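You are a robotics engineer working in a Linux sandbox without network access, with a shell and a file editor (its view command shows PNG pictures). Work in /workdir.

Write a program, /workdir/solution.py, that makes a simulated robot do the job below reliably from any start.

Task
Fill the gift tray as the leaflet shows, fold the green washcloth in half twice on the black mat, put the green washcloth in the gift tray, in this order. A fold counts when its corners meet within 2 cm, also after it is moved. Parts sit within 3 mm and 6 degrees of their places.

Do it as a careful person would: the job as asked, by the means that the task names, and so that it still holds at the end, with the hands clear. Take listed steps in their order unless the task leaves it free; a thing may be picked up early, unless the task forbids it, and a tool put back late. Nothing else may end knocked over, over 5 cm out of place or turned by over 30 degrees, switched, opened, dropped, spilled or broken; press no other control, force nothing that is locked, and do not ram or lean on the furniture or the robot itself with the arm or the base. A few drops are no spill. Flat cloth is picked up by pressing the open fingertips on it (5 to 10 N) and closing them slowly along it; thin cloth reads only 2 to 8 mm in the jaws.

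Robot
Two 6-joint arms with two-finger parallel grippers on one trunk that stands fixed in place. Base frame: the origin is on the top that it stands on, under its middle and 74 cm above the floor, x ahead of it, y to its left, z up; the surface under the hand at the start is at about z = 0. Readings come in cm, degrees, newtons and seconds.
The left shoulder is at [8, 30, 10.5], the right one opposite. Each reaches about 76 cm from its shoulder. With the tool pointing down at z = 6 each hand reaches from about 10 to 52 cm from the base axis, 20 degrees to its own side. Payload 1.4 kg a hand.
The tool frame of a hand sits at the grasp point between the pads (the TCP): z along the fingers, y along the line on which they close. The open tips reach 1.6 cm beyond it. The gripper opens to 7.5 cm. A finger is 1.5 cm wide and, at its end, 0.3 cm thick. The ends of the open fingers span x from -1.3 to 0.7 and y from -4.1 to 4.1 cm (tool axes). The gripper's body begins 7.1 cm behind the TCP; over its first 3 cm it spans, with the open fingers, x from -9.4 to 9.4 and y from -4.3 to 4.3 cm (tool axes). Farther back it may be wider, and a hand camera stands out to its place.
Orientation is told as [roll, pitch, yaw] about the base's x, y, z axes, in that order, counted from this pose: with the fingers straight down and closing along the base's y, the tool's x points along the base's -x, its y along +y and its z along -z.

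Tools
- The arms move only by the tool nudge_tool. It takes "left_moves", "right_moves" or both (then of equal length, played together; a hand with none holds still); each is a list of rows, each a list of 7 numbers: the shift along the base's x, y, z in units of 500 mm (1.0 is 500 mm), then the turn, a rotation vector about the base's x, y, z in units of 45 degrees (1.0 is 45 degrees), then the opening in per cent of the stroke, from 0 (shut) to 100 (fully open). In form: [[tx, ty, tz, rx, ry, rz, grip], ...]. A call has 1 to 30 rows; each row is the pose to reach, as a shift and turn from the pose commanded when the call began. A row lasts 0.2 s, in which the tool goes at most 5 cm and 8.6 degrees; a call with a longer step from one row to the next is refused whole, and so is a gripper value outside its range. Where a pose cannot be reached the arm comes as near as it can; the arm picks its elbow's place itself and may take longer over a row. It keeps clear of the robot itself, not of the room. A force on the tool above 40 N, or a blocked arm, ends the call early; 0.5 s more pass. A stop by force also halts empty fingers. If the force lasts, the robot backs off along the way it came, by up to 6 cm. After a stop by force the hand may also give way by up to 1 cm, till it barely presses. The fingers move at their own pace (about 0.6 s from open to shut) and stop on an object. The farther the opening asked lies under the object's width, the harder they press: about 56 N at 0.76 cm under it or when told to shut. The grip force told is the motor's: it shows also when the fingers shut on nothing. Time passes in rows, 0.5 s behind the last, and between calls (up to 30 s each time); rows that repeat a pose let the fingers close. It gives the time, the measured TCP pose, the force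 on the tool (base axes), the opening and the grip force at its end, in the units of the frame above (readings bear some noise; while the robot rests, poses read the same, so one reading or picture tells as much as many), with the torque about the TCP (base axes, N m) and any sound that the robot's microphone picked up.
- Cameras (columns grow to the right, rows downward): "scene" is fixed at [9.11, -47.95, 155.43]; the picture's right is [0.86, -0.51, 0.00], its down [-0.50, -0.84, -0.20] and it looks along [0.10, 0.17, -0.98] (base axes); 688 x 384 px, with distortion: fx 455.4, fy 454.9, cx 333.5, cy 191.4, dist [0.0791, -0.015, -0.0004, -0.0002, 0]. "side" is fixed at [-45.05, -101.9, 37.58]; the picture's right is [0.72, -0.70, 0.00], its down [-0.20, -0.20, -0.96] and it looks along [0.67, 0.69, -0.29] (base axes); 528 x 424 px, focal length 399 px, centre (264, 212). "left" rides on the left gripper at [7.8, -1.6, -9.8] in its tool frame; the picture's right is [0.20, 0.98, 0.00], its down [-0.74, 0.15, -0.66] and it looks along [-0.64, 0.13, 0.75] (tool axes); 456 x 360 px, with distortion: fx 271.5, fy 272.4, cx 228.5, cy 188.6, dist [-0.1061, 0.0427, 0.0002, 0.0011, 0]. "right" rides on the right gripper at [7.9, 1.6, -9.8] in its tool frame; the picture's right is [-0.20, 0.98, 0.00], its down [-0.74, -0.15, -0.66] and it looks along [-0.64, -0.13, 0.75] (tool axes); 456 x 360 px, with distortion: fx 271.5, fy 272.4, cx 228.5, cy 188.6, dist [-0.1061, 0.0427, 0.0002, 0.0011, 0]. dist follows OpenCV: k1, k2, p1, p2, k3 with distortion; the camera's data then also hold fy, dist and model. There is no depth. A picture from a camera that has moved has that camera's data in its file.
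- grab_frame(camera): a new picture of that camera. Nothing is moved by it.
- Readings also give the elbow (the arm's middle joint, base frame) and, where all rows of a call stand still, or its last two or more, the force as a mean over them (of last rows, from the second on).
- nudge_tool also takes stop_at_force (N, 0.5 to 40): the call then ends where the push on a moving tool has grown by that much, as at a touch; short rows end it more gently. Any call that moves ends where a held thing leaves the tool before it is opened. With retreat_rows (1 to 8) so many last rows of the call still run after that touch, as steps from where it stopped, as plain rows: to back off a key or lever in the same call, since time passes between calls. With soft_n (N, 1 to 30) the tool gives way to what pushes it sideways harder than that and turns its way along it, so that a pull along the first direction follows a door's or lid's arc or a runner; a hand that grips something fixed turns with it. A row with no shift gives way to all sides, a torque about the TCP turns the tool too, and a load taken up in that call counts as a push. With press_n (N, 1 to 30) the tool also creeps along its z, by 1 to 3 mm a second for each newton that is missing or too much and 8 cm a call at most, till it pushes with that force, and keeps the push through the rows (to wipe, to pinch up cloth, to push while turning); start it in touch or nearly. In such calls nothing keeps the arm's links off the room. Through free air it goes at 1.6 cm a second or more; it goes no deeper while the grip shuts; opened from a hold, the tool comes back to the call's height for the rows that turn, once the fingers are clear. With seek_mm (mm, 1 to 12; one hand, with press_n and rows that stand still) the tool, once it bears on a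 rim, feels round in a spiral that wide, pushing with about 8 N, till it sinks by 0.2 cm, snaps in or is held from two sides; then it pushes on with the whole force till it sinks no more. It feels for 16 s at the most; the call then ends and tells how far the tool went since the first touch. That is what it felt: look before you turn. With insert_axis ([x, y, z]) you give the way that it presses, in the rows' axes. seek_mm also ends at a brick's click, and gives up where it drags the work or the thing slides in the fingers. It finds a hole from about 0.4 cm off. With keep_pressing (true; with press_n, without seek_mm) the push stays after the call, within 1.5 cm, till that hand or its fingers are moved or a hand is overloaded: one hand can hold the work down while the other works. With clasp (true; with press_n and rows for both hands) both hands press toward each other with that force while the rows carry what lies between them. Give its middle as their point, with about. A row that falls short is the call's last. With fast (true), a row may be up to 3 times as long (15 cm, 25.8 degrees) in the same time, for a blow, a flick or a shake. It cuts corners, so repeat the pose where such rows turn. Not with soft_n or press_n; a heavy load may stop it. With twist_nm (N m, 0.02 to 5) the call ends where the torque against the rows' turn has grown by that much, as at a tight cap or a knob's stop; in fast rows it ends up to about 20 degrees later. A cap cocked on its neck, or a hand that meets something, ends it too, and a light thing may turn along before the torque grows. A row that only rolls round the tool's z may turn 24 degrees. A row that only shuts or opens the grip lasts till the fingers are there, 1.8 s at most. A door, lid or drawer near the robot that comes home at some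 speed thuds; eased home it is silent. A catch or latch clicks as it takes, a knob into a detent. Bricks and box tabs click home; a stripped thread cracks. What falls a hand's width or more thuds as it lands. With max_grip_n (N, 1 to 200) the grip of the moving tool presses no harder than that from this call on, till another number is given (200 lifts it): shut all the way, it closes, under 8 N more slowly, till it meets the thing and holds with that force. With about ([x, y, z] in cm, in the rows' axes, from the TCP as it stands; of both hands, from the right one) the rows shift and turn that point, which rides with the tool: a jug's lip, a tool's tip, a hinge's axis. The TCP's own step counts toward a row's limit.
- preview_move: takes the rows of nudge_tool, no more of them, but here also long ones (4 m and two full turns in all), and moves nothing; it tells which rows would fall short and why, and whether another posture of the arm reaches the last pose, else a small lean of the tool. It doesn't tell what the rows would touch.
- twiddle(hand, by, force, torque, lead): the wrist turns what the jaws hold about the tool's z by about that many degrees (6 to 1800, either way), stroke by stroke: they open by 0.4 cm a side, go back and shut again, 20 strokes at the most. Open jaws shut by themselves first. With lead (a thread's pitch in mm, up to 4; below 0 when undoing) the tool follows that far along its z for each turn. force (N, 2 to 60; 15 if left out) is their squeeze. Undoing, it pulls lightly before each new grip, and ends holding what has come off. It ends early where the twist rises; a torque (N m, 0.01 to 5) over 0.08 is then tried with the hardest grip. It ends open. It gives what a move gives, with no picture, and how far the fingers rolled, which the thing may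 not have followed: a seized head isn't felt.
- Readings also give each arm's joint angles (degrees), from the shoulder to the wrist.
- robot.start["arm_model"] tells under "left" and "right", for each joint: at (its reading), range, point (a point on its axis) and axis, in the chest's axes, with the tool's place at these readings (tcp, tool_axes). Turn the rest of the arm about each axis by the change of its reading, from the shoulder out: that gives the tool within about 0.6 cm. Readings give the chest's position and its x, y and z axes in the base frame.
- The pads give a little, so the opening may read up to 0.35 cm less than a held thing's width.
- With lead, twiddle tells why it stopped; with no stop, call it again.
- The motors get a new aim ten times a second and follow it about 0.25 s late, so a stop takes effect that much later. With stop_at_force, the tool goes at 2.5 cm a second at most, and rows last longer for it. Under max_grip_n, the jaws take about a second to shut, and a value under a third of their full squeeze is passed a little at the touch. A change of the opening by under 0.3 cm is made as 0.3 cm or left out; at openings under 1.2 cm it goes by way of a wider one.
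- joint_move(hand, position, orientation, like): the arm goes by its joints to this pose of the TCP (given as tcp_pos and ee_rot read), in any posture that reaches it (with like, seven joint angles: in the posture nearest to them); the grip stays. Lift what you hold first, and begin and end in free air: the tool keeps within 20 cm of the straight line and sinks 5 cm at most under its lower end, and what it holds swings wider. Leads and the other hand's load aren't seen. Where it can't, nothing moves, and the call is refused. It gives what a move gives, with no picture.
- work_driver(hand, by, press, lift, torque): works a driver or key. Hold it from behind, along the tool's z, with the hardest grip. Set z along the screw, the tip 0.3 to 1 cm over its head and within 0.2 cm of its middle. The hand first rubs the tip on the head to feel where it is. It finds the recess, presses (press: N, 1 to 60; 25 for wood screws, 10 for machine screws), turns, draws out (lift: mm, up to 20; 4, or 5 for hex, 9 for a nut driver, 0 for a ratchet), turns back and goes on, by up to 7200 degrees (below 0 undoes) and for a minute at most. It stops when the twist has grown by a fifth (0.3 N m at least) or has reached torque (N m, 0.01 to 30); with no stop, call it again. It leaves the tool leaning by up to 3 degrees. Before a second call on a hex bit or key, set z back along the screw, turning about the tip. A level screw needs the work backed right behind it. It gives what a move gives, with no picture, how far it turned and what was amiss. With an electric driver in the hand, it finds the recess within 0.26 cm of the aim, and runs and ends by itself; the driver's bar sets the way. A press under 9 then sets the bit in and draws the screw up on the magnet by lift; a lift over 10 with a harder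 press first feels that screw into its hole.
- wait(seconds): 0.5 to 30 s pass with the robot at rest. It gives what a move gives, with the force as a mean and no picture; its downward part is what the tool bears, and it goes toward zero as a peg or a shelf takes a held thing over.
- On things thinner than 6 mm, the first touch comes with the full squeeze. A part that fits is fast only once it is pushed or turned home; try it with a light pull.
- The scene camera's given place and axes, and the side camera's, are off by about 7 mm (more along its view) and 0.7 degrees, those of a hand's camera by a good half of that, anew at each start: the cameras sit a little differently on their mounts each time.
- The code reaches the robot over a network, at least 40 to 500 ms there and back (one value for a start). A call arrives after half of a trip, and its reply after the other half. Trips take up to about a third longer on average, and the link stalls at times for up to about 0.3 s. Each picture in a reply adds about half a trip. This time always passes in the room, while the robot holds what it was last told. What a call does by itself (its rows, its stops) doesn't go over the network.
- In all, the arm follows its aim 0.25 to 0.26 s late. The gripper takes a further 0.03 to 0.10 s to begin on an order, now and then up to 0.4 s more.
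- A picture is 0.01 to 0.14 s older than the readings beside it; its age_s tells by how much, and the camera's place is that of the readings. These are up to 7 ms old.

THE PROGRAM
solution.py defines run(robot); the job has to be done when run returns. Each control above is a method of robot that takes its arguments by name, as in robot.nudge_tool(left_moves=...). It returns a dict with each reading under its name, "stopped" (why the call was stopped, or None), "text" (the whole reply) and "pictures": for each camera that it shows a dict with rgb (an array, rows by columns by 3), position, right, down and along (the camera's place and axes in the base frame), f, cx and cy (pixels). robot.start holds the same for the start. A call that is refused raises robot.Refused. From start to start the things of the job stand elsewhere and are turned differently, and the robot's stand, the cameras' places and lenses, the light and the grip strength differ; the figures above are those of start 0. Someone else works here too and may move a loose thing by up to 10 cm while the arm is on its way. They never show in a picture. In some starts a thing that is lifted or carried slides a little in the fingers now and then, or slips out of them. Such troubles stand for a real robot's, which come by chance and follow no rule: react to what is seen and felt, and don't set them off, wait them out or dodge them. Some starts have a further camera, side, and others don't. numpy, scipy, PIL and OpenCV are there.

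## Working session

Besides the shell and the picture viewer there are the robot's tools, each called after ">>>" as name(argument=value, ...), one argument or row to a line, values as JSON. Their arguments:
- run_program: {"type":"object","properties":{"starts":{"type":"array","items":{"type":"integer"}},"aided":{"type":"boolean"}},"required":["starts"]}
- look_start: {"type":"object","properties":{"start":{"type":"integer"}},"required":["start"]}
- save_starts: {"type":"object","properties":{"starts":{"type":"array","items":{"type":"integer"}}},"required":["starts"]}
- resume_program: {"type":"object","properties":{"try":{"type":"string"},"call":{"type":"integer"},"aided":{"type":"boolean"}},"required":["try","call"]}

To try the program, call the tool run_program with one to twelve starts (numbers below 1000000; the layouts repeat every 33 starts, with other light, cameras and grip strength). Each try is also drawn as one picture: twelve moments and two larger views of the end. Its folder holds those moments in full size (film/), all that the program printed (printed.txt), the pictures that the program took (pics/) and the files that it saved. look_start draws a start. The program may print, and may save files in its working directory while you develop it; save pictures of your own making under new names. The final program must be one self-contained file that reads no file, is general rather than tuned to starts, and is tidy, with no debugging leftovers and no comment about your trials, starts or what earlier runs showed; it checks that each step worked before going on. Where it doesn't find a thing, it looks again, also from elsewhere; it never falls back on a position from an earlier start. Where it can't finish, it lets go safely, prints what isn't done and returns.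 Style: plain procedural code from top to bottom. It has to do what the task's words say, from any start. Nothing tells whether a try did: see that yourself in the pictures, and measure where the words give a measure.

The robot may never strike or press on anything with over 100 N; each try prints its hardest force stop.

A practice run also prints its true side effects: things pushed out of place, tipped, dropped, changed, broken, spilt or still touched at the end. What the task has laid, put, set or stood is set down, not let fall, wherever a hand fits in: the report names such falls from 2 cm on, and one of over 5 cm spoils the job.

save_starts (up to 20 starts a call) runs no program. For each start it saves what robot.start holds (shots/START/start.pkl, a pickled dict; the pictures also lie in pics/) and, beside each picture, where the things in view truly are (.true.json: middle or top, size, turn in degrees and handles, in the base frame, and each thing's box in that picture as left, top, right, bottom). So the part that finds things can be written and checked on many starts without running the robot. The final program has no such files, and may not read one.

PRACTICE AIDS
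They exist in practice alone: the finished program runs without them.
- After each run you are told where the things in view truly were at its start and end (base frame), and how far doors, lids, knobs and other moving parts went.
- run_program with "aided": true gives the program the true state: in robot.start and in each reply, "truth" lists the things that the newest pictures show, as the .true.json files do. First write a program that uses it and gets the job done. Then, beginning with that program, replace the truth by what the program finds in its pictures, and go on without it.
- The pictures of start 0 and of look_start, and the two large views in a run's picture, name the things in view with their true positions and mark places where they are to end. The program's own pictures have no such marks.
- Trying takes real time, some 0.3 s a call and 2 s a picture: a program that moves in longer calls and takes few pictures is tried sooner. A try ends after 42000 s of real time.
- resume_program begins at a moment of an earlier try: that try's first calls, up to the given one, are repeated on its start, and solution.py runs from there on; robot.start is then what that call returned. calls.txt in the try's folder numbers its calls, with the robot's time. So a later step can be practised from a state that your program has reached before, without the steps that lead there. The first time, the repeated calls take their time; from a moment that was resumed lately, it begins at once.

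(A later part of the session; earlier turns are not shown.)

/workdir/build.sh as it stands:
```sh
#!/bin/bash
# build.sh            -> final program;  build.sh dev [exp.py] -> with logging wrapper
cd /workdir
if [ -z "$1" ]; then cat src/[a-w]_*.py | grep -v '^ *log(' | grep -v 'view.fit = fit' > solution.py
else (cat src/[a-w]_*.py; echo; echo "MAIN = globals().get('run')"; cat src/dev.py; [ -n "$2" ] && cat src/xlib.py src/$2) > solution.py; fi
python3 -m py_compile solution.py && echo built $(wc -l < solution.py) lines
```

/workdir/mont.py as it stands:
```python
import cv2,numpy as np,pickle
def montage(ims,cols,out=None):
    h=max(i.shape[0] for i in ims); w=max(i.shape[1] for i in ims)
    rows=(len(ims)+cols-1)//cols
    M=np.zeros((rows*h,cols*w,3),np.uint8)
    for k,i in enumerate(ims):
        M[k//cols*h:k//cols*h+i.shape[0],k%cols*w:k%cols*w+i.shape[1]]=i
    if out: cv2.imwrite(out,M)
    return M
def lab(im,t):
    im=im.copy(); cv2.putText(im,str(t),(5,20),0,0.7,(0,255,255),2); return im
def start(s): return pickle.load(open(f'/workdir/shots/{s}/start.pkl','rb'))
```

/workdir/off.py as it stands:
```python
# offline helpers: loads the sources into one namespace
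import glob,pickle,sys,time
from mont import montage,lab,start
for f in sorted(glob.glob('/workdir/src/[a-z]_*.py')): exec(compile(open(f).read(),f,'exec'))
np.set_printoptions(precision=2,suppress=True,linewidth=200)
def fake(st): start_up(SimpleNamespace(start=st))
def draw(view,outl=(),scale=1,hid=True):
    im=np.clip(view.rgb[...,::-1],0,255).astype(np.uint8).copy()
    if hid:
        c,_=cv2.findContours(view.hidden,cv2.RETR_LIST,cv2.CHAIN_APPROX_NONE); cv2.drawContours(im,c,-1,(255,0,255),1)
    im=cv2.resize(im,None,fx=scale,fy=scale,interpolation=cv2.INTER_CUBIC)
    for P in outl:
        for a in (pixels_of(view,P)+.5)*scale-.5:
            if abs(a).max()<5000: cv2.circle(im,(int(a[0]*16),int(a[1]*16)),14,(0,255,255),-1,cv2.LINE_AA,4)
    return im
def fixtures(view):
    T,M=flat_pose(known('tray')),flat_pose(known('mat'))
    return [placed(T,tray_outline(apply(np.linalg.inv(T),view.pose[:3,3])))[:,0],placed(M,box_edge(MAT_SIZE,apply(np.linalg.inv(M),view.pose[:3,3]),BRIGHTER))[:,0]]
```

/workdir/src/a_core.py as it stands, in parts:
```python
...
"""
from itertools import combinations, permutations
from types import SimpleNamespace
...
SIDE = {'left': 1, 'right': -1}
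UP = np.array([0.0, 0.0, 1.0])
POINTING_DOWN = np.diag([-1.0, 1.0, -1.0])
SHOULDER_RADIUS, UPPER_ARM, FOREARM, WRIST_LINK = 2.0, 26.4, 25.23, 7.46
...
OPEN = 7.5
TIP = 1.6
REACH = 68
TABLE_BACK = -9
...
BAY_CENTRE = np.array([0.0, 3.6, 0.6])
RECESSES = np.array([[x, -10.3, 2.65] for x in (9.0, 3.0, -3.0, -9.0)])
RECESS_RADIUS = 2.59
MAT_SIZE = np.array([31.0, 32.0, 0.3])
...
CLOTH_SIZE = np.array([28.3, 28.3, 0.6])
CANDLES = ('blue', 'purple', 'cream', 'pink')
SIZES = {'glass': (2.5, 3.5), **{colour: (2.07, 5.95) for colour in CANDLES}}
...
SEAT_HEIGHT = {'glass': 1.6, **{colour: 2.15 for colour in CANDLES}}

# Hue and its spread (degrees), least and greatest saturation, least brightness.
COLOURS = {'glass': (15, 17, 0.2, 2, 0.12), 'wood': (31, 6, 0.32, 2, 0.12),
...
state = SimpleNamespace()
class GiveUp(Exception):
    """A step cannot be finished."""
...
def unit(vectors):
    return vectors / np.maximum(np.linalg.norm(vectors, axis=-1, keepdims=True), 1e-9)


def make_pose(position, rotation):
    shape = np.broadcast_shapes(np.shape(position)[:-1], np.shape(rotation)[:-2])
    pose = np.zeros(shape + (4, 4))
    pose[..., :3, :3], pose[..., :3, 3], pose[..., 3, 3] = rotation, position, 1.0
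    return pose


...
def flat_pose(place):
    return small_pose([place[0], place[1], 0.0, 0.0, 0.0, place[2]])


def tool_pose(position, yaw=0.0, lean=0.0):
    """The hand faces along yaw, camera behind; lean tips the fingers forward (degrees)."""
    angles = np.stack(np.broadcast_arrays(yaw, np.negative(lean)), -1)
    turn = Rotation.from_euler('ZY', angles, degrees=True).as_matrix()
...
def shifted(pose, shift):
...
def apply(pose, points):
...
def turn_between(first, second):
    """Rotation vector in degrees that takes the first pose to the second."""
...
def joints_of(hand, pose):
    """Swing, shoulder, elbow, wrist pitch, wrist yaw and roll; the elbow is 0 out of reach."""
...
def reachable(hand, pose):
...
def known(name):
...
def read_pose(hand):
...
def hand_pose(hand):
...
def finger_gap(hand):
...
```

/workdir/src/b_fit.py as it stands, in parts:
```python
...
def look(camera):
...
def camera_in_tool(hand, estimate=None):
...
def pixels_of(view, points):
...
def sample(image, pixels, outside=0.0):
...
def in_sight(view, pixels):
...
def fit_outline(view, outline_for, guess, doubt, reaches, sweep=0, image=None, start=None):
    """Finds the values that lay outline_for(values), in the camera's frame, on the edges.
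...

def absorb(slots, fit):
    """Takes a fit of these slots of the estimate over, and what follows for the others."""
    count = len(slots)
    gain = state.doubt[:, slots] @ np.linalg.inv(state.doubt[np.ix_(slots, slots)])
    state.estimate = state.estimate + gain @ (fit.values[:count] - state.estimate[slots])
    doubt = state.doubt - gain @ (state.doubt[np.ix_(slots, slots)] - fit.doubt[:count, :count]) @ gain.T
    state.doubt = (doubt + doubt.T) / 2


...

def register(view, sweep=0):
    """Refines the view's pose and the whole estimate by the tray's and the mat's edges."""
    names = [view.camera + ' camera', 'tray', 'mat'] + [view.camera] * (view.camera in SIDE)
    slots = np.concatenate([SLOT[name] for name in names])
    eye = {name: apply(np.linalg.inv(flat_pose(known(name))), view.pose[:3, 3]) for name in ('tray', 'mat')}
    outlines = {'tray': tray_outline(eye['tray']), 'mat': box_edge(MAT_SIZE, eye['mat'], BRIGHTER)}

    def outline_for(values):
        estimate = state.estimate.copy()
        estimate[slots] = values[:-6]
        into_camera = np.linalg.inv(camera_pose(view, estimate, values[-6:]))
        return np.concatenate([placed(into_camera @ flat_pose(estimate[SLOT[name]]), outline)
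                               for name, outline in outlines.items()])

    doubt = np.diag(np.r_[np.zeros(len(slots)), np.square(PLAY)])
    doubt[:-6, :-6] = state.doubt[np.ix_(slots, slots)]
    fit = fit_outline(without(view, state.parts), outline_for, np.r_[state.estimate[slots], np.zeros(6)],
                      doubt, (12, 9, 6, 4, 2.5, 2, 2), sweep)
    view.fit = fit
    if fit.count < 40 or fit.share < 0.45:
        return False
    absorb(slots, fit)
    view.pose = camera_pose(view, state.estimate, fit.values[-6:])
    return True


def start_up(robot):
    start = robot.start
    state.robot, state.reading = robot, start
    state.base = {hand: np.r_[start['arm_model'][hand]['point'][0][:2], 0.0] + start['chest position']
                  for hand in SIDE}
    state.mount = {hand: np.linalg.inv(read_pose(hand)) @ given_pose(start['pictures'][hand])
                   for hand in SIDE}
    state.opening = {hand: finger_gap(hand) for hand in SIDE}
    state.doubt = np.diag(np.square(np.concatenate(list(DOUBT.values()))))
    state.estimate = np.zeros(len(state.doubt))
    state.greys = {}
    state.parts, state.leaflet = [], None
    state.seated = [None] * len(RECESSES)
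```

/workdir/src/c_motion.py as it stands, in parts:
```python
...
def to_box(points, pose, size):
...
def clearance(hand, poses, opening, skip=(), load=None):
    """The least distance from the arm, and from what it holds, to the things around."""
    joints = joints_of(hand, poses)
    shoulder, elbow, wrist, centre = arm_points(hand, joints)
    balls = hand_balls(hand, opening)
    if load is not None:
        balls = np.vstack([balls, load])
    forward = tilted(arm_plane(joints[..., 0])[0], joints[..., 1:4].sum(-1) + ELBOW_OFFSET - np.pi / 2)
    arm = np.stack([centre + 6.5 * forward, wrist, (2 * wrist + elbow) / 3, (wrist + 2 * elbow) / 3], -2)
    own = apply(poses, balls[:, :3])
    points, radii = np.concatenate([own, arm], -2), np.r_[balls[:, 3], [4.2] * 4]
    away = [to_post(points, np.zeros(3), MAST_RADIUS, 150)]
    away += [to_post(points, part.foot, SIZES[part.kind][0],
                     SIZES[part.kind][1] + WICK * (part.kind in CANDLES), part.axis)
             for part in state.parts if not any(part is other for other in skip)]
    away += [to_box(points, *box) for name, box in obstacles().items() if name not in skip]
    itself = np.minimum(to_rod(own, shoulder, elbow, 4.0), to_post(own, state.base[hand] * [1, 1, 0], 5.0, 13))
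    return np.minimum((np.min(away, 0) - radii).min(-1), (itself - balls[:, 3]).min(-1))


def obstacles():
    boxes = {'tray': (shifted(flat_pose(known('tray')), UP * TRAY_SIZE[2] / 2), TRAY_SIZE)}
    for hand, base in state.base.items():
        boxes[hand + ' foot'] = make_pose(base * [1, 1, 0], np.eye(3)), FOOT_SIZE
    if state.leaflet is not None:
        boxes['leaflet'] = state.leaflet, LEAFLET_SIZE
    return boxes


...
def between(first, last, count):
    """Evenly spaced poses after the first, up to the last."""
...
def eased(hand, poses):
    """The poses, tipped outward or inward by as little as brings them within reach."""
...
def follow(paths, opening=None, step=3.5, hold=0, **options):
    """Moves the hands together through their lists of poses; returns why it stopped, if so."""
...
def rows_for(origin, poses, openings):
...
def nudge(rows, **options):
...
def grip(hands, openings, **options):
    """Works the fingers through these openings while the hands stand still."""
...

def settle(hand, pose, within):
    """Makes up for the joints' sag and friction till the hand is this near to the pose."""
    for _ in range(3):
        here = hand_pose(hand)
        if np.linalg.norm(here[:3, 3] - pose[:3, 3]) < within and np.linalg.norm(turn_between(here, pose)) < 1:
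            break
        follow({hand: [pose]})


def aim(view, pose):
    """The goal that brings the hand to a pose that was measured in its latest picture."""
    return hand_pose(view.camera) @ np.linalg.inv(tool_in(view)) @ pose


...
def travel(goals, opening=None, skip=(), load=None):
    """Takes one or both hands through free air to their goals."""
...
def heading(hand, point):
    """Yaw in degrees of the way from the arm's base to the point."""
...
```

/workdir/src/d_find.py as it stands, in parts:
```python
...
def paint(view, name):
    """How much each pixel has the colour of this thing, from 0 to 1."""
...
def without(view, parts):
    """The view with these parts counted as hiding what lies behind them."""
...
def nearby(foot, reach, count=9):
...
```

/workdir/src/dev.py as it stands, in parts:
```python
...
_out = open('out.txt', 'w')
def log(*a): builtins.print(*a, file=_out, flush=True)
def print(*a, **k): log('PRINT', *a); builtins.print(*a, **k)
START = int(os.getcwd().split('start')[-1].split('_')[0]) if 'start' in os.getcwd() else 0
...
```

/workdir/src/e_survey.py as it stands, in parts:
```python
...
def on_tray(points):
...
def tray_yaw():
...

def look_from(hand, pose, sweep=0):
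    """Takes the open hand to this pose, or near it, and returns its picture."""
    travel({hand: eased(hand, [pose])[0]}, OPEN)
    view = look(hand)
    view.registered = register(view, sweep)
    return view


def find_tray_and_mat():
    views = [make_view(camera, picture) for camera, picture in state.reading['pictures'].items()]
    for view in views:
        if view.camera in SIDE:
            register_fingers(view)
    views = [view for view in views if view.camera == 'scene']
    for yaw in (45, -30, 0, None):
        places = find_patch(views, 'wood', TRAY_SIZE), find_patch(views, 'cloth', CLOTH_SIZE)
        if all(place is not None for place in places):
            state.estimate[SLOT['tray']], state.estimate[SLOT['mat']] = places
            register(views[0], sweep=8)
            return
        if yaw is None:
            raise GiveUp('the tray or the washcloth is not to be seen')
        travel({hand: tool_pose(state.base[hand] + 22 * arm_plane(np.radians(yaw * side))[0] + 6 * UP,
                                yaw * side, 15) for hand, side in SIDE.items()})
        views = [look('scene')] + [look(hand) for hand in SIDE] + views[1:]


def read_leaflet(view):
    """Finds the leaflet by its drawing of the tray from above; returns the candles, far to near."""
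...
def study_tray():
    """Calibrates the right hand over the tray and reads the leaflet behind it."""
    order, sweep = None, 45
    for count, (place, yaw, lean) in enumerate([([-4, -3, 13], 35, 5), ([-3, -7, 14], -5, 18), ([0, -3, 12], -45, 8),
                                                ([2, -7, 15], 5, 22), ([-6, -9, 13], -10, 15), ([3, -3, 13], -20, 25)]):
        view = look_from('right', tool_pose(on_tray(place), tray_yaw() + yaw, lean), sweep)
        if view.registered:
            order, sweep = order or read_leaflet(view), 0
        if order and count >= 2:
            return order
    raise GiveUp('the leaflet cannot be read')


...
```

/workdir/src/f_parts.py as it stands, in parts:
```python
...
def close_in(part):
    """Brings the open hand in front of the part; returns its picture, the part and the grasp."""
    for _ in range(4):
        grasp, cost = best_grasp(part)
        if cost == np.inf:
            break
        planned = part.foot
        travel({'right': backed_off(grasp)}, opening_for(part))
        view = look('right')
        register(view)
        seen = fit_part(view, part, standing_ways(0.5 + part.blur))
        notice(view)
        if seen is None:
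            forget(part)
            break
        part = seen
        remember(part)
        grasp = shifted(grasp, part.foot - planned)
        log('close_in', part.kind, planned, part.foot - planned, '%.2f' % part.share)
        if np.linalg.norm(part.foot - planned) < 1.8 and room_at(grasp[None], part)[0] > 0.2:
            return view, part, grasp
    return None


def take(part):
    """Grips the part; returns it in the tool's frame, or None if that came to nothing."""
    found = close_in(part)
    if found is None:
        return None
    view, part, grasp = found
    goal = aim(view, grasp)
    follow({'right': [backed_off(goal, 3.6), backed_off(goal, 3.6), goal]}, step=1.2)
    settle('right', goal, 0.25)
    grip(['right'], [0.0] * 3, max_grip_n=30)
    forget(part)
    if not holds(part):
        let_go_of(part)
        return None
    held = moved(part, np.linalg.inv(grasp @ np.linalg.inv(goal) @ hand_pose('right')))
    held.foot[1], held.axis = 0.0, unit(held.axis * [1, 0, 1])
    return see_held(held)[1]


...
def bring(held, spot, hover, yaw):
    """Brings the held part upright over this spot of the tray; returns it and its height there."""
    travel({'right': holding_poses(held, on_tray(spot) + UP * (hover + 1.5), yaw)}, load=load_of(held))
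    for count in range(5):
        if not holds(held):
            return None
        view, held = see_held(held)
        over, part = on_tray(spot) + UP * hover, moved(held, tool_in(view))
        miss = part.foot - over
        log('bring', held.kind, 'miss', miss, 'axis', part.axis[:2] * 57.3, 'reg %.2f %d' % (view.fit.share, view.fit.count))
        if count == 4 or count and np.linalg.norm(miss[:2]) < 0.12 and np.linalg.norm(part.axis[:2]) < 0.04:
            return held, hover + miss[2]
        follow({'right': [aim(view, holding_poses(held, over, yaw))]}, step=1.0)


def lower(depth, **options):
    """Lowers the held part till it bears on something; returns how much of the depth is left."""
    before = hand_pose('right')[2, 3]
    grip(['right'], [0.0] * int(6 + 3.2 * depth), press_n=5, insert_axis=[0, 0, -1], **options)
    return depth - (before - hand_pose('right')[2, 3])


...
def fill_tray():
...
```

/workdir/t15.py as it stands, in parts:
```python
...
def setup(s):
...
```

View /workdir/v/a.png

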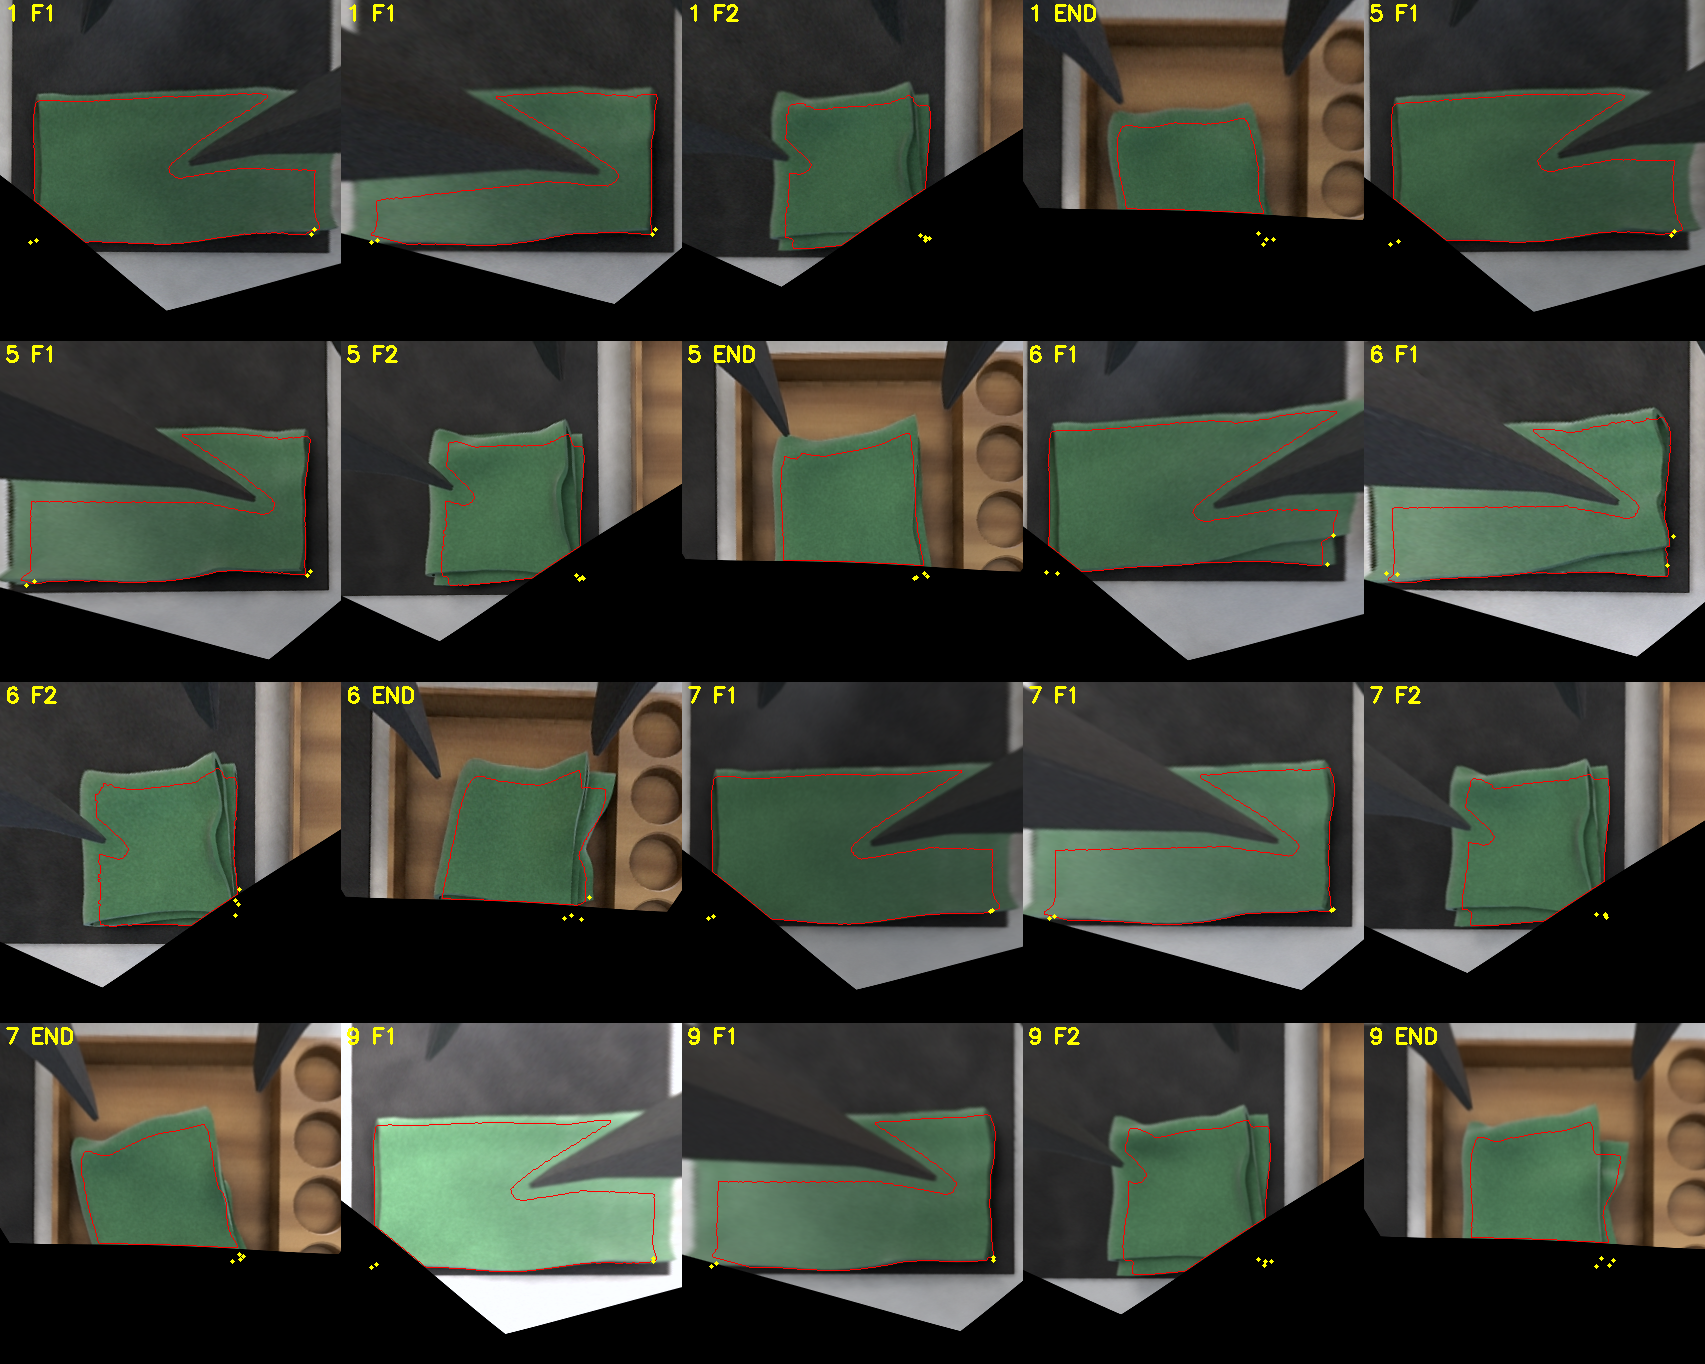

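```bash
cd /workdir && python3 - <<'E'
import re
def sub(f,a,b,n=1):
    s=open(f).read(); assert s.count(a)>=1,(f,a); open(f,'w').write(s.replace(a,b) if n==0 else s.replace(a,b,n))
sub('src/a_core.py',"CANDLES = (","""CORNER_SIGNS = np.array([[-1, 1, 0], [-1, -1, 0], [1, -1, 0], [1, 1, 0]])
CANDLES = (""")
sub('src/a_core.py',"# Hue and its spread","""# How cloth of one, two and four layers is pinched at an edge: how far in the inner finger
# stands and how far out the outer one, the height of the pile, the greatest tilt that keeps
# the outer finger on the mat, the hand's lean, and the least gap of a good pinch.
PINCHES = {1: SimpleNamespace(depth=3.1, margin=1.2, pile=0.3, tilt=5, lean=18, gap=0.29),
           2: SimpleNamespace(depth=4.0, margin=1.5, pile=0.5, tilt=10, lean=3, gap=0.55),
           4: SimpleNamespace(depth=4.3, margin=1.5, pile=1.25, tilt=27, lean=5, gap=0.62)}
PILE_HEIGHT = {1: 0.5, 2: 1.0, 4: 2.0}

# Hue and its spread""")
sub('src/a_core.py',"TIP = 1.6\n","TIP = 1.4\n")
sub('src/b_fit.py',"def register(view, sweep=0):","def register(view):")
sub('src/b_fit.py',"""    fit = fit_outline(without(view, state.parts), outline_for""","""    sweep = 0 if view.camera in state.registered else 45 if view.camera in SIDE else 8
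    fit = fit_outline(without(view, state.parts), outline_for""")
sub('src/b_fit.py',"""    absorb(slots, fit)
    view.pose =""","""    absorb(slots, fit)
    state.registered.add(view.camera)
    view.pose =""")
sub('src/b_fit.py',"    state.greys = {}\n","    state.greys, state.registered = {}, set()\n")
sub('src/e_survey.py',"def look_from(hand, pose, sweep=0):","def look_from(hand, pose):")
sub('src/e_survey.py',"register(view, sweep)","register(view)")
sub('src/e_survey.py',"register(views[0], sweep=8)","register(views[0])")
sub('src/e_survey.py',"order, sweep = None, 45","order = None")
sub('src/e_survey.py',"tray_yaw() + yaw, lean), sweep)","tray_yaw() + yaw, lean))")
sub('src/e_survey.py',"order, sweep = order or read_leaflet(view), 0","order = order or read_leaflet(view)")
s=open('src/c_motion.py').read()
a=s.index('def settle('); b=s.index('def aim(')
s=s[:a]+'''def settle(goals, within):
    """Makes up for the joints' sag and friction till the hands are this near to their goals."""
    for _ in range(3):
        off = {hand: [goal] for hand, goal in goals.items()
               if np.linalg.norm(hand_pose(hand)[:3, 3] - goal[:3, 3]) > within
               or np.linalg.norm(turn_between(hand_pose(hand), goal)) > 1}
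        if not off:
            break
        follow(off)


'''+s[b:]
open('src/c_motion.py','w').write(s)
sub('src/f_parts.py',"settle('right', goal, 0.25)","settle({'right': goal}, 0.25)")
E
grep -n 'TIP\b' src/[a-w]_*.py
cat > src/g_cloth.py <<'E'
# ---------------------------------------------------------------- seeing the washcloth
# The cloth's corners are listed near left, near right, far right, far left.

def nearest_hand(point):
    return min(SIDE, key=lambda hand: np.linalg.norm(point - state.base[hand]))


def rest(hands):
    """Lifts these hands out of the way, in front of their shoulders."""
    for hand in hands:
        goal = eased(hand, [tool_pose(state.base[hand] * [1, 1, 0] + [24, 0, 14], 0, 10)])[0]
        if np.linalg.norm(hand_pose(hand)[:3, 3] - goal[:3, 3]) > 3:
            travel({hand: goal})


def work_alone(hand):
    rest([other for other in SIDE if other != hand])


def look_down_on(point, hand, turn):
    work_alone(hand)
    poses = eased(hand, tool_pose(point * [1, 1, 0] + 12 * UP, heading(hand, point) + turn + np.array([0, 25, -25])))
    return look_from(hand, poses[np.minimum(clearance(hand, poses, OPEN), 1.5).argmax()])


def footprint(view, grid, layers):
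    """Which of these places on the ground are under the cloth, and which are in sight."""
    pixels = [pixels_of(view, grid + height * UP) for height in (0.05, PILE_HEIGHT[layers] + 0.05)]
    green = np.min([sample(paint(view, 'cloth'), where) for where in pixels], 0) > 0.5
    seen = np.all([in_sight(view, where) for where in pixels], 0)
    _, labels, stats, _ = cv2.connectedComponentsWithStats(
        cv2.morphologyEx((green & seen).astype(np.uint8), cv2.MORPH_OPEN, np.ones((3, 3))))
    return (labels > 0) & (stats[labels, cv2.CC_STAT_AREA] > 150), seen


def outermost(view, grid, outward, layers):
    """The cloth's outermost point among these places, and whether it is in plain sight."""
    cloth, seen = footprint(view, grid, layers)
    if not cloth.any():
        return None, False
    reach = np.where(cloth, grid @ outward, -np.inf)
    point = grid[reach > reach.max() - 0.1].mean(0) + 0.1 * outward
    return point, seen[np.linalg.norm(grid - point, axis=-1) < 0.7].all() and reach.max() < (grid @ outward).max() - 1


def find_corner(guess, outward, layers, hand):
    for turn in (0, 30, -30, 0, 30):
        view = look_down_on(guess, hand, turn)
        corner, sure = outermost(view, nearby(guess, 8, 161).reshape(161, 161, 3), outward, layers)
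        if view.registered and sure and abs(corner - guess).max() < 7:
            return corner
        if corner is None:
            guess = guess - 6 * outward
        elif view.registered:
            guess = corner
    raise GiveUp('a corner of the washcloth is not to be seen')


def see_cloth(guesses, layers):
    """Looks down on each corner of the cloth's outline; returns where they are."""
    ahead, left = axes_of(guesses)
    corners = np.array(guesses)
    for hand in sorted(SIDE, key=lambda hand: -np.linalg.norm(hand_pose(hand)[:2, 3] - state.base[hand][:2] - [24, 0])):
        for k, (x, y, _) in enumerate(CORNER_SIGNS):
            if nearest_hand(guesses[k]) == hand:
                corners[k] = find_corner(guesses[k], unit(x * ahead + y * left), layers, hand)
    log('SEEN', layers, corners[:, :2].tolist() and corners[:, :2].ravel(), sides_of(corners), cloth_truth())
    return corners


def axes_of(corners):
    """The cloth's directions away from the robot and to its left."""
    ahead, left = CORNER_SIGNS[:, :2].T @ corners * [1, 1, 0]
    ahead = unit(unit(ahead) + np.cross(unit(left), UP))
    return ahead, np.cross(UP, ahead)


def sides_of(corners):
    """The lengths of the near, right, far and left side."""
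    return np.linalg.norm(corners - np.roll(corners, -1, 0), axis=1)


# ---------------------------------------------------------------- handling the washcloth

def turned(direction, angle):
    return Rotation.from_rotvec(UP * angle, degrees=True).apply(direction)


def tips_pose(point, inward, side, lean, tilt=0.0):
    """The hand with its tips on the point, closing along inward and facing to one side of it.

    The tilt lifts the inner finger.
    """
    yaw = np.degrees(np.arctan2(inward[1], inward[0])) + 90 * side
    turn = Rotation.from_rotvec(np.cross(inward, UP) * tilt, degrees=True).as_matrix() @ tool_pose(point, yaw, lean)[..., :3, :3]
    return make_pose(point - TIP * turn[..., 2], turn)


def pinch_pose(pinch, gap, height=0.0):
    """The hand at this gap, with the inner finger on the cloth and the outer one on the mat."""
    style, gap = pinch.style, max(gap, 0.8)
    tilt = min(np.arcsin(min(style.pile / gap, 1)), np.radians(style.tilt))
    rise = max(gap / 2 * np.sin(tilt), 0.6 * style.pile - gap / 2 * np.sin(tilt))
    tips = pinch.edge + pinch.inward * (style.depth - gap / 2 * np.cos(tilt)) + UP * (height + rise)
    return tips_pose(tips, pinch.inward, pinch.side, pinch.lean, np.degrees(tilt))


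def inner_finger(pinch):
    return pinch.edge + pinch.inward * pinch.style.depth


def plan_pinch(hand, edge, inward, layers, landing):
    """How the hand best stands to pinch the cloth at this point of its edge and to lay it down.

    For a pinch, landing gives the place of the tips and their direction at the end.
    """
    style, leans = PINCHES[layers], np.arange(-12, 43, 3)
    opening = style.depth + style.margin

    def best_lean(*poses):
        poses = np.array(poses)
        room = clearance(hand, poses.reshape(-1, 4, 4), opening).reshape(len(poses), -1).min(0)
        costs = ((leans - style.lean) / 15) ** 2 + 10 * np.maximum(0.8 - room, 0) + 100 * ~reachable(hand, poses).all(0)
        return leans[costs.argmin()], costs.min()

    options = []
    for side, skew in product((1, -1), (0, 10, -10, 20, -20, 30, -30)):
        pinch = SimpleNamespace(edge=edge, inward=turned(inward, skew), side=side, lean=leans, layers=layers,
                                style=style, landing=landing)
        tips, direction = landing(pinch)
        pinch.lean, first = best_lean(pinch_pose(pinch, opening + 1), pinch_pose(pinch, 0, 1))
        pinch.last_lean, last = best_lean(*(tips_pose(tips + UP * lift, direction, side, leans) for lift in (0, 2)))
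        options.append((first + last + (skew / 10) ** 2, pinch))
    cost, pinch = min(options, key=lambda option: option[0])
    if cost > 100:
        raise GiveUp('the washcloth is out of reach')
    return pinch


def hover(pinches):
    """Brings the open hands just over their edges and measures those anew.

    Returns the pictures, or None if an edge is not where it was seen.
    """
    style = next(iter(pinches.values())).style
    opening = style.depth + style.margin
    travel({hand: eased(hand, [pinch_pose(pinch, opening, 3)])[0] for hand, pinch in pinches.items()}, opening)
    views = {hand: look(hand) for hand in pinches}
    for hand, pinch in pinches.items():
        register(views[hand])
        along, across = np.meshgrid(np.linspace(-4, 4, 81), np.linspace(-0.5, 0.5, 11))
        strip = pinch.edge + along[..., None] * pinch.inward + across[..., None] * np.cross(UP, pinch.inward)
        edge, sure = outermost(views[hand], strip, -pinch.inward, pinch.layers)
        log('hover', hand, 'lean', pinch.lean, pinch.last_lean, 'inward', pinch.inward[:2], sure, edge is not None and '%.2f' % ((edge - pinch.edge) @ pinch.inward), 'reg %.2f %d' % (views[hand].fit.share, views[hand].fit.count))
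        if edge is None or abs((edge - pinch.edge) @ pinch.inward) > 1.5:
            return None
    return views


def close_on(pinches, views):
    """Presses the open fingertips on the cloth and sweeps the outer finger to the inner one."""
    hands, style = list(pinches), next(iter(pinches.values())).style
    opening = style.depth + style.margin
    goals = {hand: aim(views[hand], pinch_pose(pinch, opening, 1.0)) for hand, pinch in pinches.items()}
    follow({hand: [goal] for hand, goal in goals.items()})
    settle(goals, 0.25)
    grip(hands, [opening] * 5, press_n=7, max_grip_n=200)
    log('touch', *[apply(hand_pose(hand), [0, 0, TIP]) - pinch.edge for hand, pinch in pinches.items()])
    state.opening.update({hand: 0.0 for hand in hands})
    for _ in range(4):
        gap = max(finger_gap(hand) for hand in hands)
        gaps = np.linspace(gap, min(gap, 1.6), max(int((gap - 1.6) / 0.35), 0) + 1)
        rows = {hand: rows_for(pinch_pose(pinch, gap), np.array([pinch_pose(pinch, g) for g in [*gaps[1:], gaps[-1]]]),
                               np.r_[gaps[1:], 0]) for hand, pinch in pinches.items()}
        if not nudge(rows, press_n=7):
            break
    log('pinched', *[(apply(hand_pose(hand), [0, 0, TIP]) - pinch.edge, finger_gap(hand)) for hand, pinch in pinches.items()])


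def spread_out(hand, pinch, inward):
    """Lets go with the inner finger standing, so that the outer one smooths the edge flat."""
    gaps = np.linspace(1.3, pinch.style.depth + 1, 9)
    state.opening[hand] = gaps[-1]
    nudge({hand: rows_for(np.eye(4), make_pose(-(gaps[:, None] - 0.8) / 2 * inward, np.eye(3)), gaps)})
    follow({hand: eased(hand, [shifted(hand_pose(hand), 7 * UP)])}, step=2)


def take_cloth(pinches):
    """Pinches the cloth with these hands; if one gets no good hold, all let go again."""
    views = hover(pinches)
    if views is None:
        return False
    close_on(pinches, views)
    if all(pinch.style.gap < finger_gap(hand) < 2 for hand, pinch in pinches.items()):
        return True
    for hand, pinch in pinches.items():
        spread_out(hand, pinch, pinch.inward)
    return False


def carry(paths, **options):
    """Takes the pinched cloth along these paths; returns whether every hand still holds it."""
    for _ in range(4):
        stopped = follow(paths, **options)
        if min(finger_gap(hand) for hand in paths) < 0.12:
            return False
        if not stopped:
            break
        done = min(np.linalg.norm(path[:, :3, 3] - hand_pose(hand)[:3, 3], axis=1).argmin()
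                   for hand, path in paths.items())
        paths = {hand: path[min(done + 1, len(path) - 1):] for hand, path in paths.items()}
    return True


def lift_off(hands):
    """Opens the fingers a little and draws them up out of the cloth."""
    lifts, gaps = np.array([0.1, 0.2, 0.3, 1, 2.5, 4.5, 7]), np.array([1.4, 2.2, 3, 3, 3, 3, 3])
    state.opening.update({hand: gaps[-1] for hand in hands})
    paths = {hand: eased(hand, shifted(hand_pose(hand), lifts[:, None] * UP)) for hand in hands}
    if nudge({hand: rows_for(hand_pose(hand), path, gaps) for hand, path in paths.items()}):
        follow({hand: path[-1:] for hand, path in paths.items()})


def fold_over(pinches, height):
    """Lays the pinched edge on the opposite one."""
    shares = np.linspace(0, 1, 17)[1:, None]
    lifts = height * np.minimum(2.5 * np.minimum(shares, 1 - shares), 1) * UP
    arcs = {}
    for hand, pinch in pinches.items():
        first = tips_pose(apply(hand_pose(hand), [0, 0, TIP]), pinch.inward, pinch.side, pinch.lean)
        last = tips_pose(*pinch.landing(pinch), pinch.side, pinch.last_lean)
        arcs[hand] = eased(hand, shifted(between(first, last, len(shares)), lifts))
    if carry({hand: arc[:12] for hand, arc in arcs.items()}):
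        views = {hand: look(hand) for hand in pinches}
        for view in views.values():
            register(view)
        arcs = {hand: aim(views[hand], arc[12:]) for hand, arc in arcs.items()}
        if carry(arcs):
            settle({hand: arc[-1] for hand, arc in arcs.items()}, 0.25)
    log('landed', *[(hand_pose(hand)[:3, 3] - arc[-1, :3, 3], finger_gap(hand)) for hand, arc in arcs.items()])
    lift_off(list(pinches))


def mirror_landing(source, target, shift):
    """Where a pinch near the source corner has to go to lay that corner on the target."""
    way = unit(target - source)

    def mirrored(vector):
        return vector - 2 * (vector @ way) * way

    return lambda pinch: (target + mirrored(inner_finger(pinch) - source) + shift, -mirrored(pinch.inward))


def first_fold(corners):
    """Folds the far half onto the near half with both hands; returns the new outline."""
    for _ in range(4):
        ahead, left = axes_of(corners)
        pinches = {}
        for hand, near, far in (('left', 0, 3), ('right', 1, 2)):
            shift = -1.4 * ahead - (0.5 + 0.1 * SIDE[hand]) * left + 1.0 * UP
            pinches[hand] = plan_pinch(hand, corners[far] - 1.2 * SIDE[hand] * left, -ahead, 1,
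                                       mirror_landing(corners[far], corners[near], shift))
        if take_cloth(pinches):
            fold_over(pinches, 8)
            return see_cloth((corners + corners[[0, 1, 1, 0]]) / 2, 2)
        corners = see_cloth(corners, 1)
    raise GiveUp('the washcloth cannot be pinched')


def second_fold(corners):
    """Folds the left half onto the right half with the left hand; returns the new outline."""
    for _ in range(4):
        ahead, left = axes_of(corners)
        work_alone('left')
        pinches = {'left': plan_pinch('left', corners[0] + 6.1 * ahead - 0.3 * left, -left, 2, mirror_landing(
            corners[0], corners[1], -0.3 * ahead - 1.7 * left + 1.7 * UP))}
        if take_cloth(pinches):
            fold_over(pinches, 9)
            return see_cloth((corners + corners[[1, 1, 2, 2]]) / 2, 4)
        corners = see_cloth(corners, 2)
    raise GiveUp('the folded washcloth cannot be pinched')


def lay_in_bay(hand, pinch):
    """Lifts the pinched edge high over the tray's wall and draws it down onto the bay's floor."""
    last, inward = pinch.landing(pinch)
    first = apply(hand_pose(hand), [0, 0, TIP])
    across = (last - first) - ((last - first) @ inward) * inward - (last - first)[2] * UP
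    height = CARRY_HEIGHT
    steps = [(first + 0.15 * across, height / 2 + 1, pinch.style.tilt), (first + 0.5 * across - inward, height, 20),
             (first + across - 5 * inward, height, 15), (last + 8 * inward, height, 15),
             (last + 4 * inward, 0.7 * height + 0.5, 12), (last + 1.5 * inward, 3.2, 8), (last, last[2], 5)]
    path = eased(hand, [tips_pose(point * [1, 1, 0] + level * UP, inward, pinch.side, pinch.last_lean, tilt)
                        for point, level, tilt in steps])
    if carry({hand: path}, step=2):
        grip([hand], [0.0] * 2, press_n=4)
    log('laid', apply(hand_pose(hand), [0, 0, TIP]) - last, finger_gap(hand))
    spread_out(hand, pinch, inward)


def put_in_tray(corners):
    """Takes the folded cloth by its loose corners and lays it in the bay; returns its outline."""
    goals = on_tray(BAY_CENTRE + CORNER_SIGNS * 6.7)
    for _ in range(4):
        ahead, left = axes_of(corners)
        hand = 'right' if np.linalg.norm(corners[1] - state.base['right']) < 35 else 'left'
        work_alone(hand)
        tips = on_tray(BAY_CENTRE + [-6.3 + 3.5, -6.7 + PINCHES[4].depth - 0.5, 1.3])
        pinch = plan_pinch(hand, corners[1] + 3.6 * ahead + 0.15 * left, left, 4, lambda pinch: (tips, axes_of(goals)[1]))
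        if take_cloth({hand: pinch}):
            lay_in_bay(hand, pinch)
            return see_cloth(goals, 4)
        corners = see_cloth(corners, 4)
    raise GiveUp('the folded washcloth cannot be pinched')


def fold_and_pack():
    corners = see_cloth(apply(flat_pose(known('mat')), CORNER_SIGNS * CLOTH_SIZE / 2 + UP * MAT_SIZE[2]), 1)
    put_in_tray(second_fold(first_fold(corners)))


CARRY_HEIGHT = 9
E
sed -i 's/from itertools import combinations, permutations/from itertools import combinations, permutations, product/' src/a_core.py
sed -i "s/^def log(\*a): builtins.print/def cloth_truth():\n    t = true('green washcloth')\n    if not t: return ''\n    c = np.array(t[0]['own_corners']); d = np.linalg.norm(c[:, None, :2] - c[:, :2], axis=2)\n    return 'TRUE %s f1 %.1f %.1f all %.1f' % (c.tolist(), d[0, 3], d[1, 2], d.max())\n&/" src/dev.py
cat t15.py | head -40
```

```text
src/a_core.py:24:TIP = 1.4
from off import *
L=pickle.load(open('layouts.pkl','rb'))
def setup(s):
    fake(start(s)); dy=30*(s%33 in(13,19,24)); state.estimate[SLOT['tray']]=[28.8,-32+dy,0]; state.estimate[SLOT['mat']]=[29.8,1.5+dy,0]
    state.leaflet=flat_pose([47.6,-25+dy,0])@small_pose([0,0,0,0,-LEAFLET_SLOPE,0])@make_pose(LEAFLET_SIZE*[.5,0,-.5],np.eye(3))
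    state.parts=[SimpleNamespace(kind=k,foot=np.array([x,y,0.]),axis=UP,loose=True,blur=0) for k,x,y in L[s]]
if __name__=='__main__':
  for s in range(33):
    setup(s); o=[]; t=time.time()
    try:
      for kinds in (['glass']*4,list(CANDLES)):
        for r,kind in enumerate(kinds):
          for _ in range(6):
            p=next_to_move(kind); g,c=best_grasp(p); room=room_at(g[None],p,('tray',)*in_bay(p))[0]; forget(p); held=moved(p,np.linalg.inv(g)); lean=np.degrees(np.arccos(-held.axis[2]))
            spot=RECESSES[r]*[1,1,0]+UP*SEAT_HEIGHT[kind]; rm=room_at(holding_poses(held,on_tray(spot),np.array([0,10,-10,20,-20])),held,('tray',))
            tag=f"{p.kind[:2]}{lean:.0f}"+(f"!{room:.1f}" if room<1.2 else '')
            if p.kind!=kind or lean>18 or rm.max()<.1:
                def _sd(held,spot,rim,yaw):
                    state.parts.append(SimpleNamespace(**{**vars(p),'foot':on_tray(spot)})); return room_at(holding_poses(held,on_tray(spot),np.array([yaw])),state.parts[-1],('tray',))[0]
                park.__globals__["set_down"]=_sd; o.append(tag+('B' if p.kind!=kind else 'P' if lean>18 else 'R')+'(%.1f)'%park(held)); continue
            o.append(tag+('' if rm[0]>.4 else '[%.1f/%.1f]'%(rm[0],rm.max()))); p.foot=on_tray(spot); p.loose=False; state.parts.append(p); break
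    except GiveUp as e: o.append(str(e))
    print(s,*o,'%.0fs'%(time.time()-t))
```

```bash
cd /workdir && python3 - <<'E'
def sub(f,a,b,n=1):
    s=open(f).read(); assert s.count(a)>=1,(f,a); open(f,'w').write(s.replace(a,b) if n==0 else s.replace(a,b,n))
f='src/g_cloth.py'
s=open(f).read()
a=s.index('def rest('); b=s.index('def work_alone')
s=s[:a]+'''def rest_pose(hand):
    return eased(hand, [tool_pose(state.base[hand] * [1, 1, 0] + [24, 0, 14], 0, 10)])[0]


def at_rest(hand):
    return np.linalg.norm(hand_pose(hand)[:3, 3] - rest_pose(hand)[:3, 3]) < 3


def rest(hands):
    """Lifts these hands out of the way, in front of their shoulders."""
    for hand in hands:
        if not at_rest(hand):
            travel({hand: rest_pose(hand)})


'''+s[b:]
open(f,'w').write(s)
sub(f,"key=lambda hand: -np.linalg.norm(hand_pose(hand)[:2, 3] - state.base[hand][:2] - [24, 0]))","key=at_rest)")
sub(f,"press_n=7, max_grip_n=200)","press_n=7, insert_axis=DOWN, max_grip_n=200)")
sub(f,"nudge(rows, press_n=7)","nudge(rows, press_n=7, insert_axis=DOWN)")
sub(f,"press_n=4)","press_n=4, insert_axis=DOWN)")
sub(f,"corners[:, :2].tolist() and corners[:, :2].ravel()","corners[:, :2].ravel()")
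sub('src/f_parts.py',"insert_axis=[0, 0, -1]","insert_axis=DOWN")
sub('src/a_core.py',"POINTING_DOWN =","DOWN = [0, 0, -1]\nPOINTING_DOWN =")
E
cat > t27.py <<'E'
# kinematic dry run of the cloth steps
from t15 import *
import off
G=off.__dict__
def log(*a): pass
G['log']=log; G['cloth_truth']=lambda:''
class Fake:
    def nudge_tool(s,**k):
        r=dict(state.reading); r['stopped']=None; msg=[]
        for h in SIDE:
            if h+'_moves' not in k: continue
            R=np.array(k[h+'_moves']); o=read_pose(h); assert len(R)<=30
            P=make_pose(o[:3,3]+R[:,:3]*50,Rotation.from_rotvec(R[:,3:6]*45,degrees=True).as_matrix()@o[:3,:3]); A=np.concatenate([[o],P])
            assert np.linalg.norm(np.diff(A[:,:3,3],axis=0),axis=1).max()<=5 and np.linalg.norm(turn_between(A[:-1],A[1:]),axis=1).max()<=8.6
            if 'press_n' in k and not R[:,:6].any(): P=shifted(P,UP*(0.9+(dy_z[0])-apply(P[-1],[0,0,1.4])[2]))
            g=max(R[-1,6]*.075,.8); c=clearance(h,P,max(g,finger_gap(h))); j=np.degrees(joints_of(h,P))
            import inspect; who=[f.function for f in inspect.stack(0)[1:7] if f.function not in('nudge','follow','travel','grip')][:2]
            if c.min()<1.5 or not reachable(h,P).all(): print('  ',who,h,len(R),'clear %.1f at'%c.min(),P[c.argmin(),:3,3],'' if reachable(h,P).all() else j[reachable(h,P).argmin()])
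            r[h+'_tcp_pos']=P[-1,:3,3]; r[h+'_ee_rot']=Rotation.from_matrix(P[-1,:3,:3]@POINTING_DOWN).as_euler('xyz',degrees=True); r[h+'_finger_gap']=g
        N[0]+=len(R)*.2+.7
        return r
dy_z=[0]
for s in (0,13):
    setup(s); N=[0]; dy=30*(s==13); state.robot=Fake()
    state.parts=[SimpleNamespace(kind=k,foot=on_tray(r*[1,1,0]+UP*SEAT_HEIGHT[k]),axis=UP,loose=False,blur=0) for r in RECESSES for k in('glass','blue')]
    G['look']=lambda h:SimpleNamespace(camera=h,pose=hand_pose(h)@camera_in_tool(h),fit=SimpleNamespace(share=1,count=1))
    G['register']=lambda v:True
    G['outermost']=lambda v,g,o,l:(g.mean((0,1)),True)
    pp=plan_pinch
    def spy(*a):
        t=time.time(); p=pp(*a); print(a[0],p.layers,'side',p.side,'in',p.inward[:2],'lean',p.lean,p.last_lean,p.edge,*p.landing(p),'%.1fs'%(time.time()-t)); return p
    G['plan_pinch']=spy
    print('start',s); fold_and_pack(); rest(SIDE); print('time',N)
    G['plan_pinch']=pp
E
python3 t27.py
```

```text
start 0
left 1 side 1 in [-1.  0.] lean 18 18 [43.95 14.45  0.3 ] [17.35 13.85  1.3 ] [-1. -0. -0.] 0.2s
right 1 side -1 in [-1.  0.] lean 18 18 [ 43.95 -11.45   0.3 ] [ 17.35 -11.85   1.3 ] [-1. -0. -0.] 0.2s
left 2 side 1 in [ 0. -1.] lean 3 3 [21.75 15.35  0.3 ] [ 21.45 -10.05   2.  ] [-0. -1. -0.] 0.2s
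right 4 side -1 in [-0.  1.] lean 6 0 [ 19.25 -12.5    0.3 ] [ 26.  -31.3   1.9] [ 0.  1. -0.] 0.2s
   ['carry', 'lay_in_bay'] right 21 clear -1.2 at [ 26.   -31.42   3.29] 
   ['lay_in_bay', 'put_in_tray'] right 2 clear -1.0 at [ 26.   -31.42   2.29] 
   ['spread_out', 'lay_in_bay'] right 9 clear -1.2 at [ 26.   -31.67   2.29] 
   ['spread_out', 'lay_in_bay'] right 4 clear -0.6 at [ 26.   -33.67   4.04] 
time [106.90000000000002]
start 13
left 1 side -1 in [-1.  0.] lean 18 18 [43.95 44.45  0.3 ] [17.35 43.85  1.3 ] [-1. -0. -0.] 0.2s
right 1 side -1 in [-0.94  0.34] lean 36 18 [43.95 18.55  0.3 ] [17.16 19.21  1.3 ] [-0.94 -0.34 -0.  ] 0.3s
   ['close_on', 'take_cloth'] right 1 clear 1.3 at [42.84 18.08  2.58] 
   ['close_on', 'take_cloth'] right 5 clear 0.8 at [42.84 18.08  2.03] 
   ['close_on', 'take_cloth'] right 8 clear 0.7 at [41.78 18.46  1.97] 
left 2 side 1 in [ 0. -1.] lean 3 3 [21.75 45.35  0.3 ] [21.45 19.95  2.  ] [-0. -1. -0.] 0.3s
left 4 side -1 in [0. 1.] lean 6 0 [19.25 17.5   0.3 ] [26.  -1.3  1.9] [0. 1. 0.] 0.3s
   ['carry', 'lay_in_bay'] left 21 clear -1.2 at [26.   -1.42  3.29] 
   ['lay_in_bay', 'put_in_tray'] left 2 clear -1.0 at [26.   -1.42  2.29] 
   ['spread_out', 'lay_in_bay'] left 9 clear -1.2 at [26.   -1.67  2.29] 
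   ['spread_out', 'lay_in_bay'] left 4 clear -0.6 at [26.   -3.67  4.04] 
time [106.80000000000003]
```

```bash
cd /workdir && python3 - <<'E'
def sub(f,a,b,n=1):
    s=open(f).read(); assert s.count(a)>=1,(f,a); open(f,'w').write(s.replace(a,b) if n==0 else s.replace(a,b,n))
sub('src/c_motion.py',"""    away += [to_box(points, *box) for name, box in obstacles().items() if name not in skip]
""","""    boxes = {name: to_box(points, *box) for name, box in obstacles().items()}
    boxes['tray'] = np.maximum(boxes['tray'], -to_box(points, *bay_box()))
    away += [distances for name, distances in boxes.items() if name not in skip]
""")
sub('src/c_motion.py',"def obstacles():",'''def bay_box():
    """The free room over the floor of the tray's bay."""
    return flat_pose(known('tray')) @ make_pose(BAY_CENTRE, np.eye(3)), BAY_SIZE


def obstacles():''')
sub('src/a_core.py',"RECESSES =","BAY_SIZE = np.array([23.2, 20.0, 30.0])\nRECESSES =")
E
python3 t27.py | grep -v side
cat > src/x6.py <<'E'
def MAIN(robot):
    start_up(robot)
    try:
        find_tray_and_mat()
        if START in FULL: fill_tray()
        else: study_tray()
    except GiveUp as reason: print('not done:', reason)
    except Exception: log(traceback.format_exc())
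    try: fold_and_pack()
    except GiveUp as reason: print('not done:', reason)
    rest(SIDE); look('scene')
FULL = []
E
./build.sh dev x6.py
```

```text
start 0
   ['spread_out', 'lay_in_bay'] right 9 clear 0.7 at [ 25.85 -33.67   2.29] 
   ['spread_out', 'lay_in_bay'] right 4 clear 1.4 at [ 25.85 -33.67   4.04] 
time [106.90000000000002]
start 13
   ['close_on', 'take_cloth'] right 1 clear 1.2 at [42.82 18.02  2.54] 
   ['close_on', 'take_cloth'] right 5 clear 1.2 at [42.82 18.02  1.99] 
   ['close_on', 'take_cloth'] right 8 clear 1.3 at [42.65 18.09  1.98] 
   ['spread_out', 'lay_in_bay'] left 9 clear 0.7 at [25.85 -3.67  2.29] 
   ['spread_out', 'lay_in_bay'] left 4 clear 1.4 at [25.85 -3.67  4.04] 
time [106.80000000000003]
built 1726 lines
```

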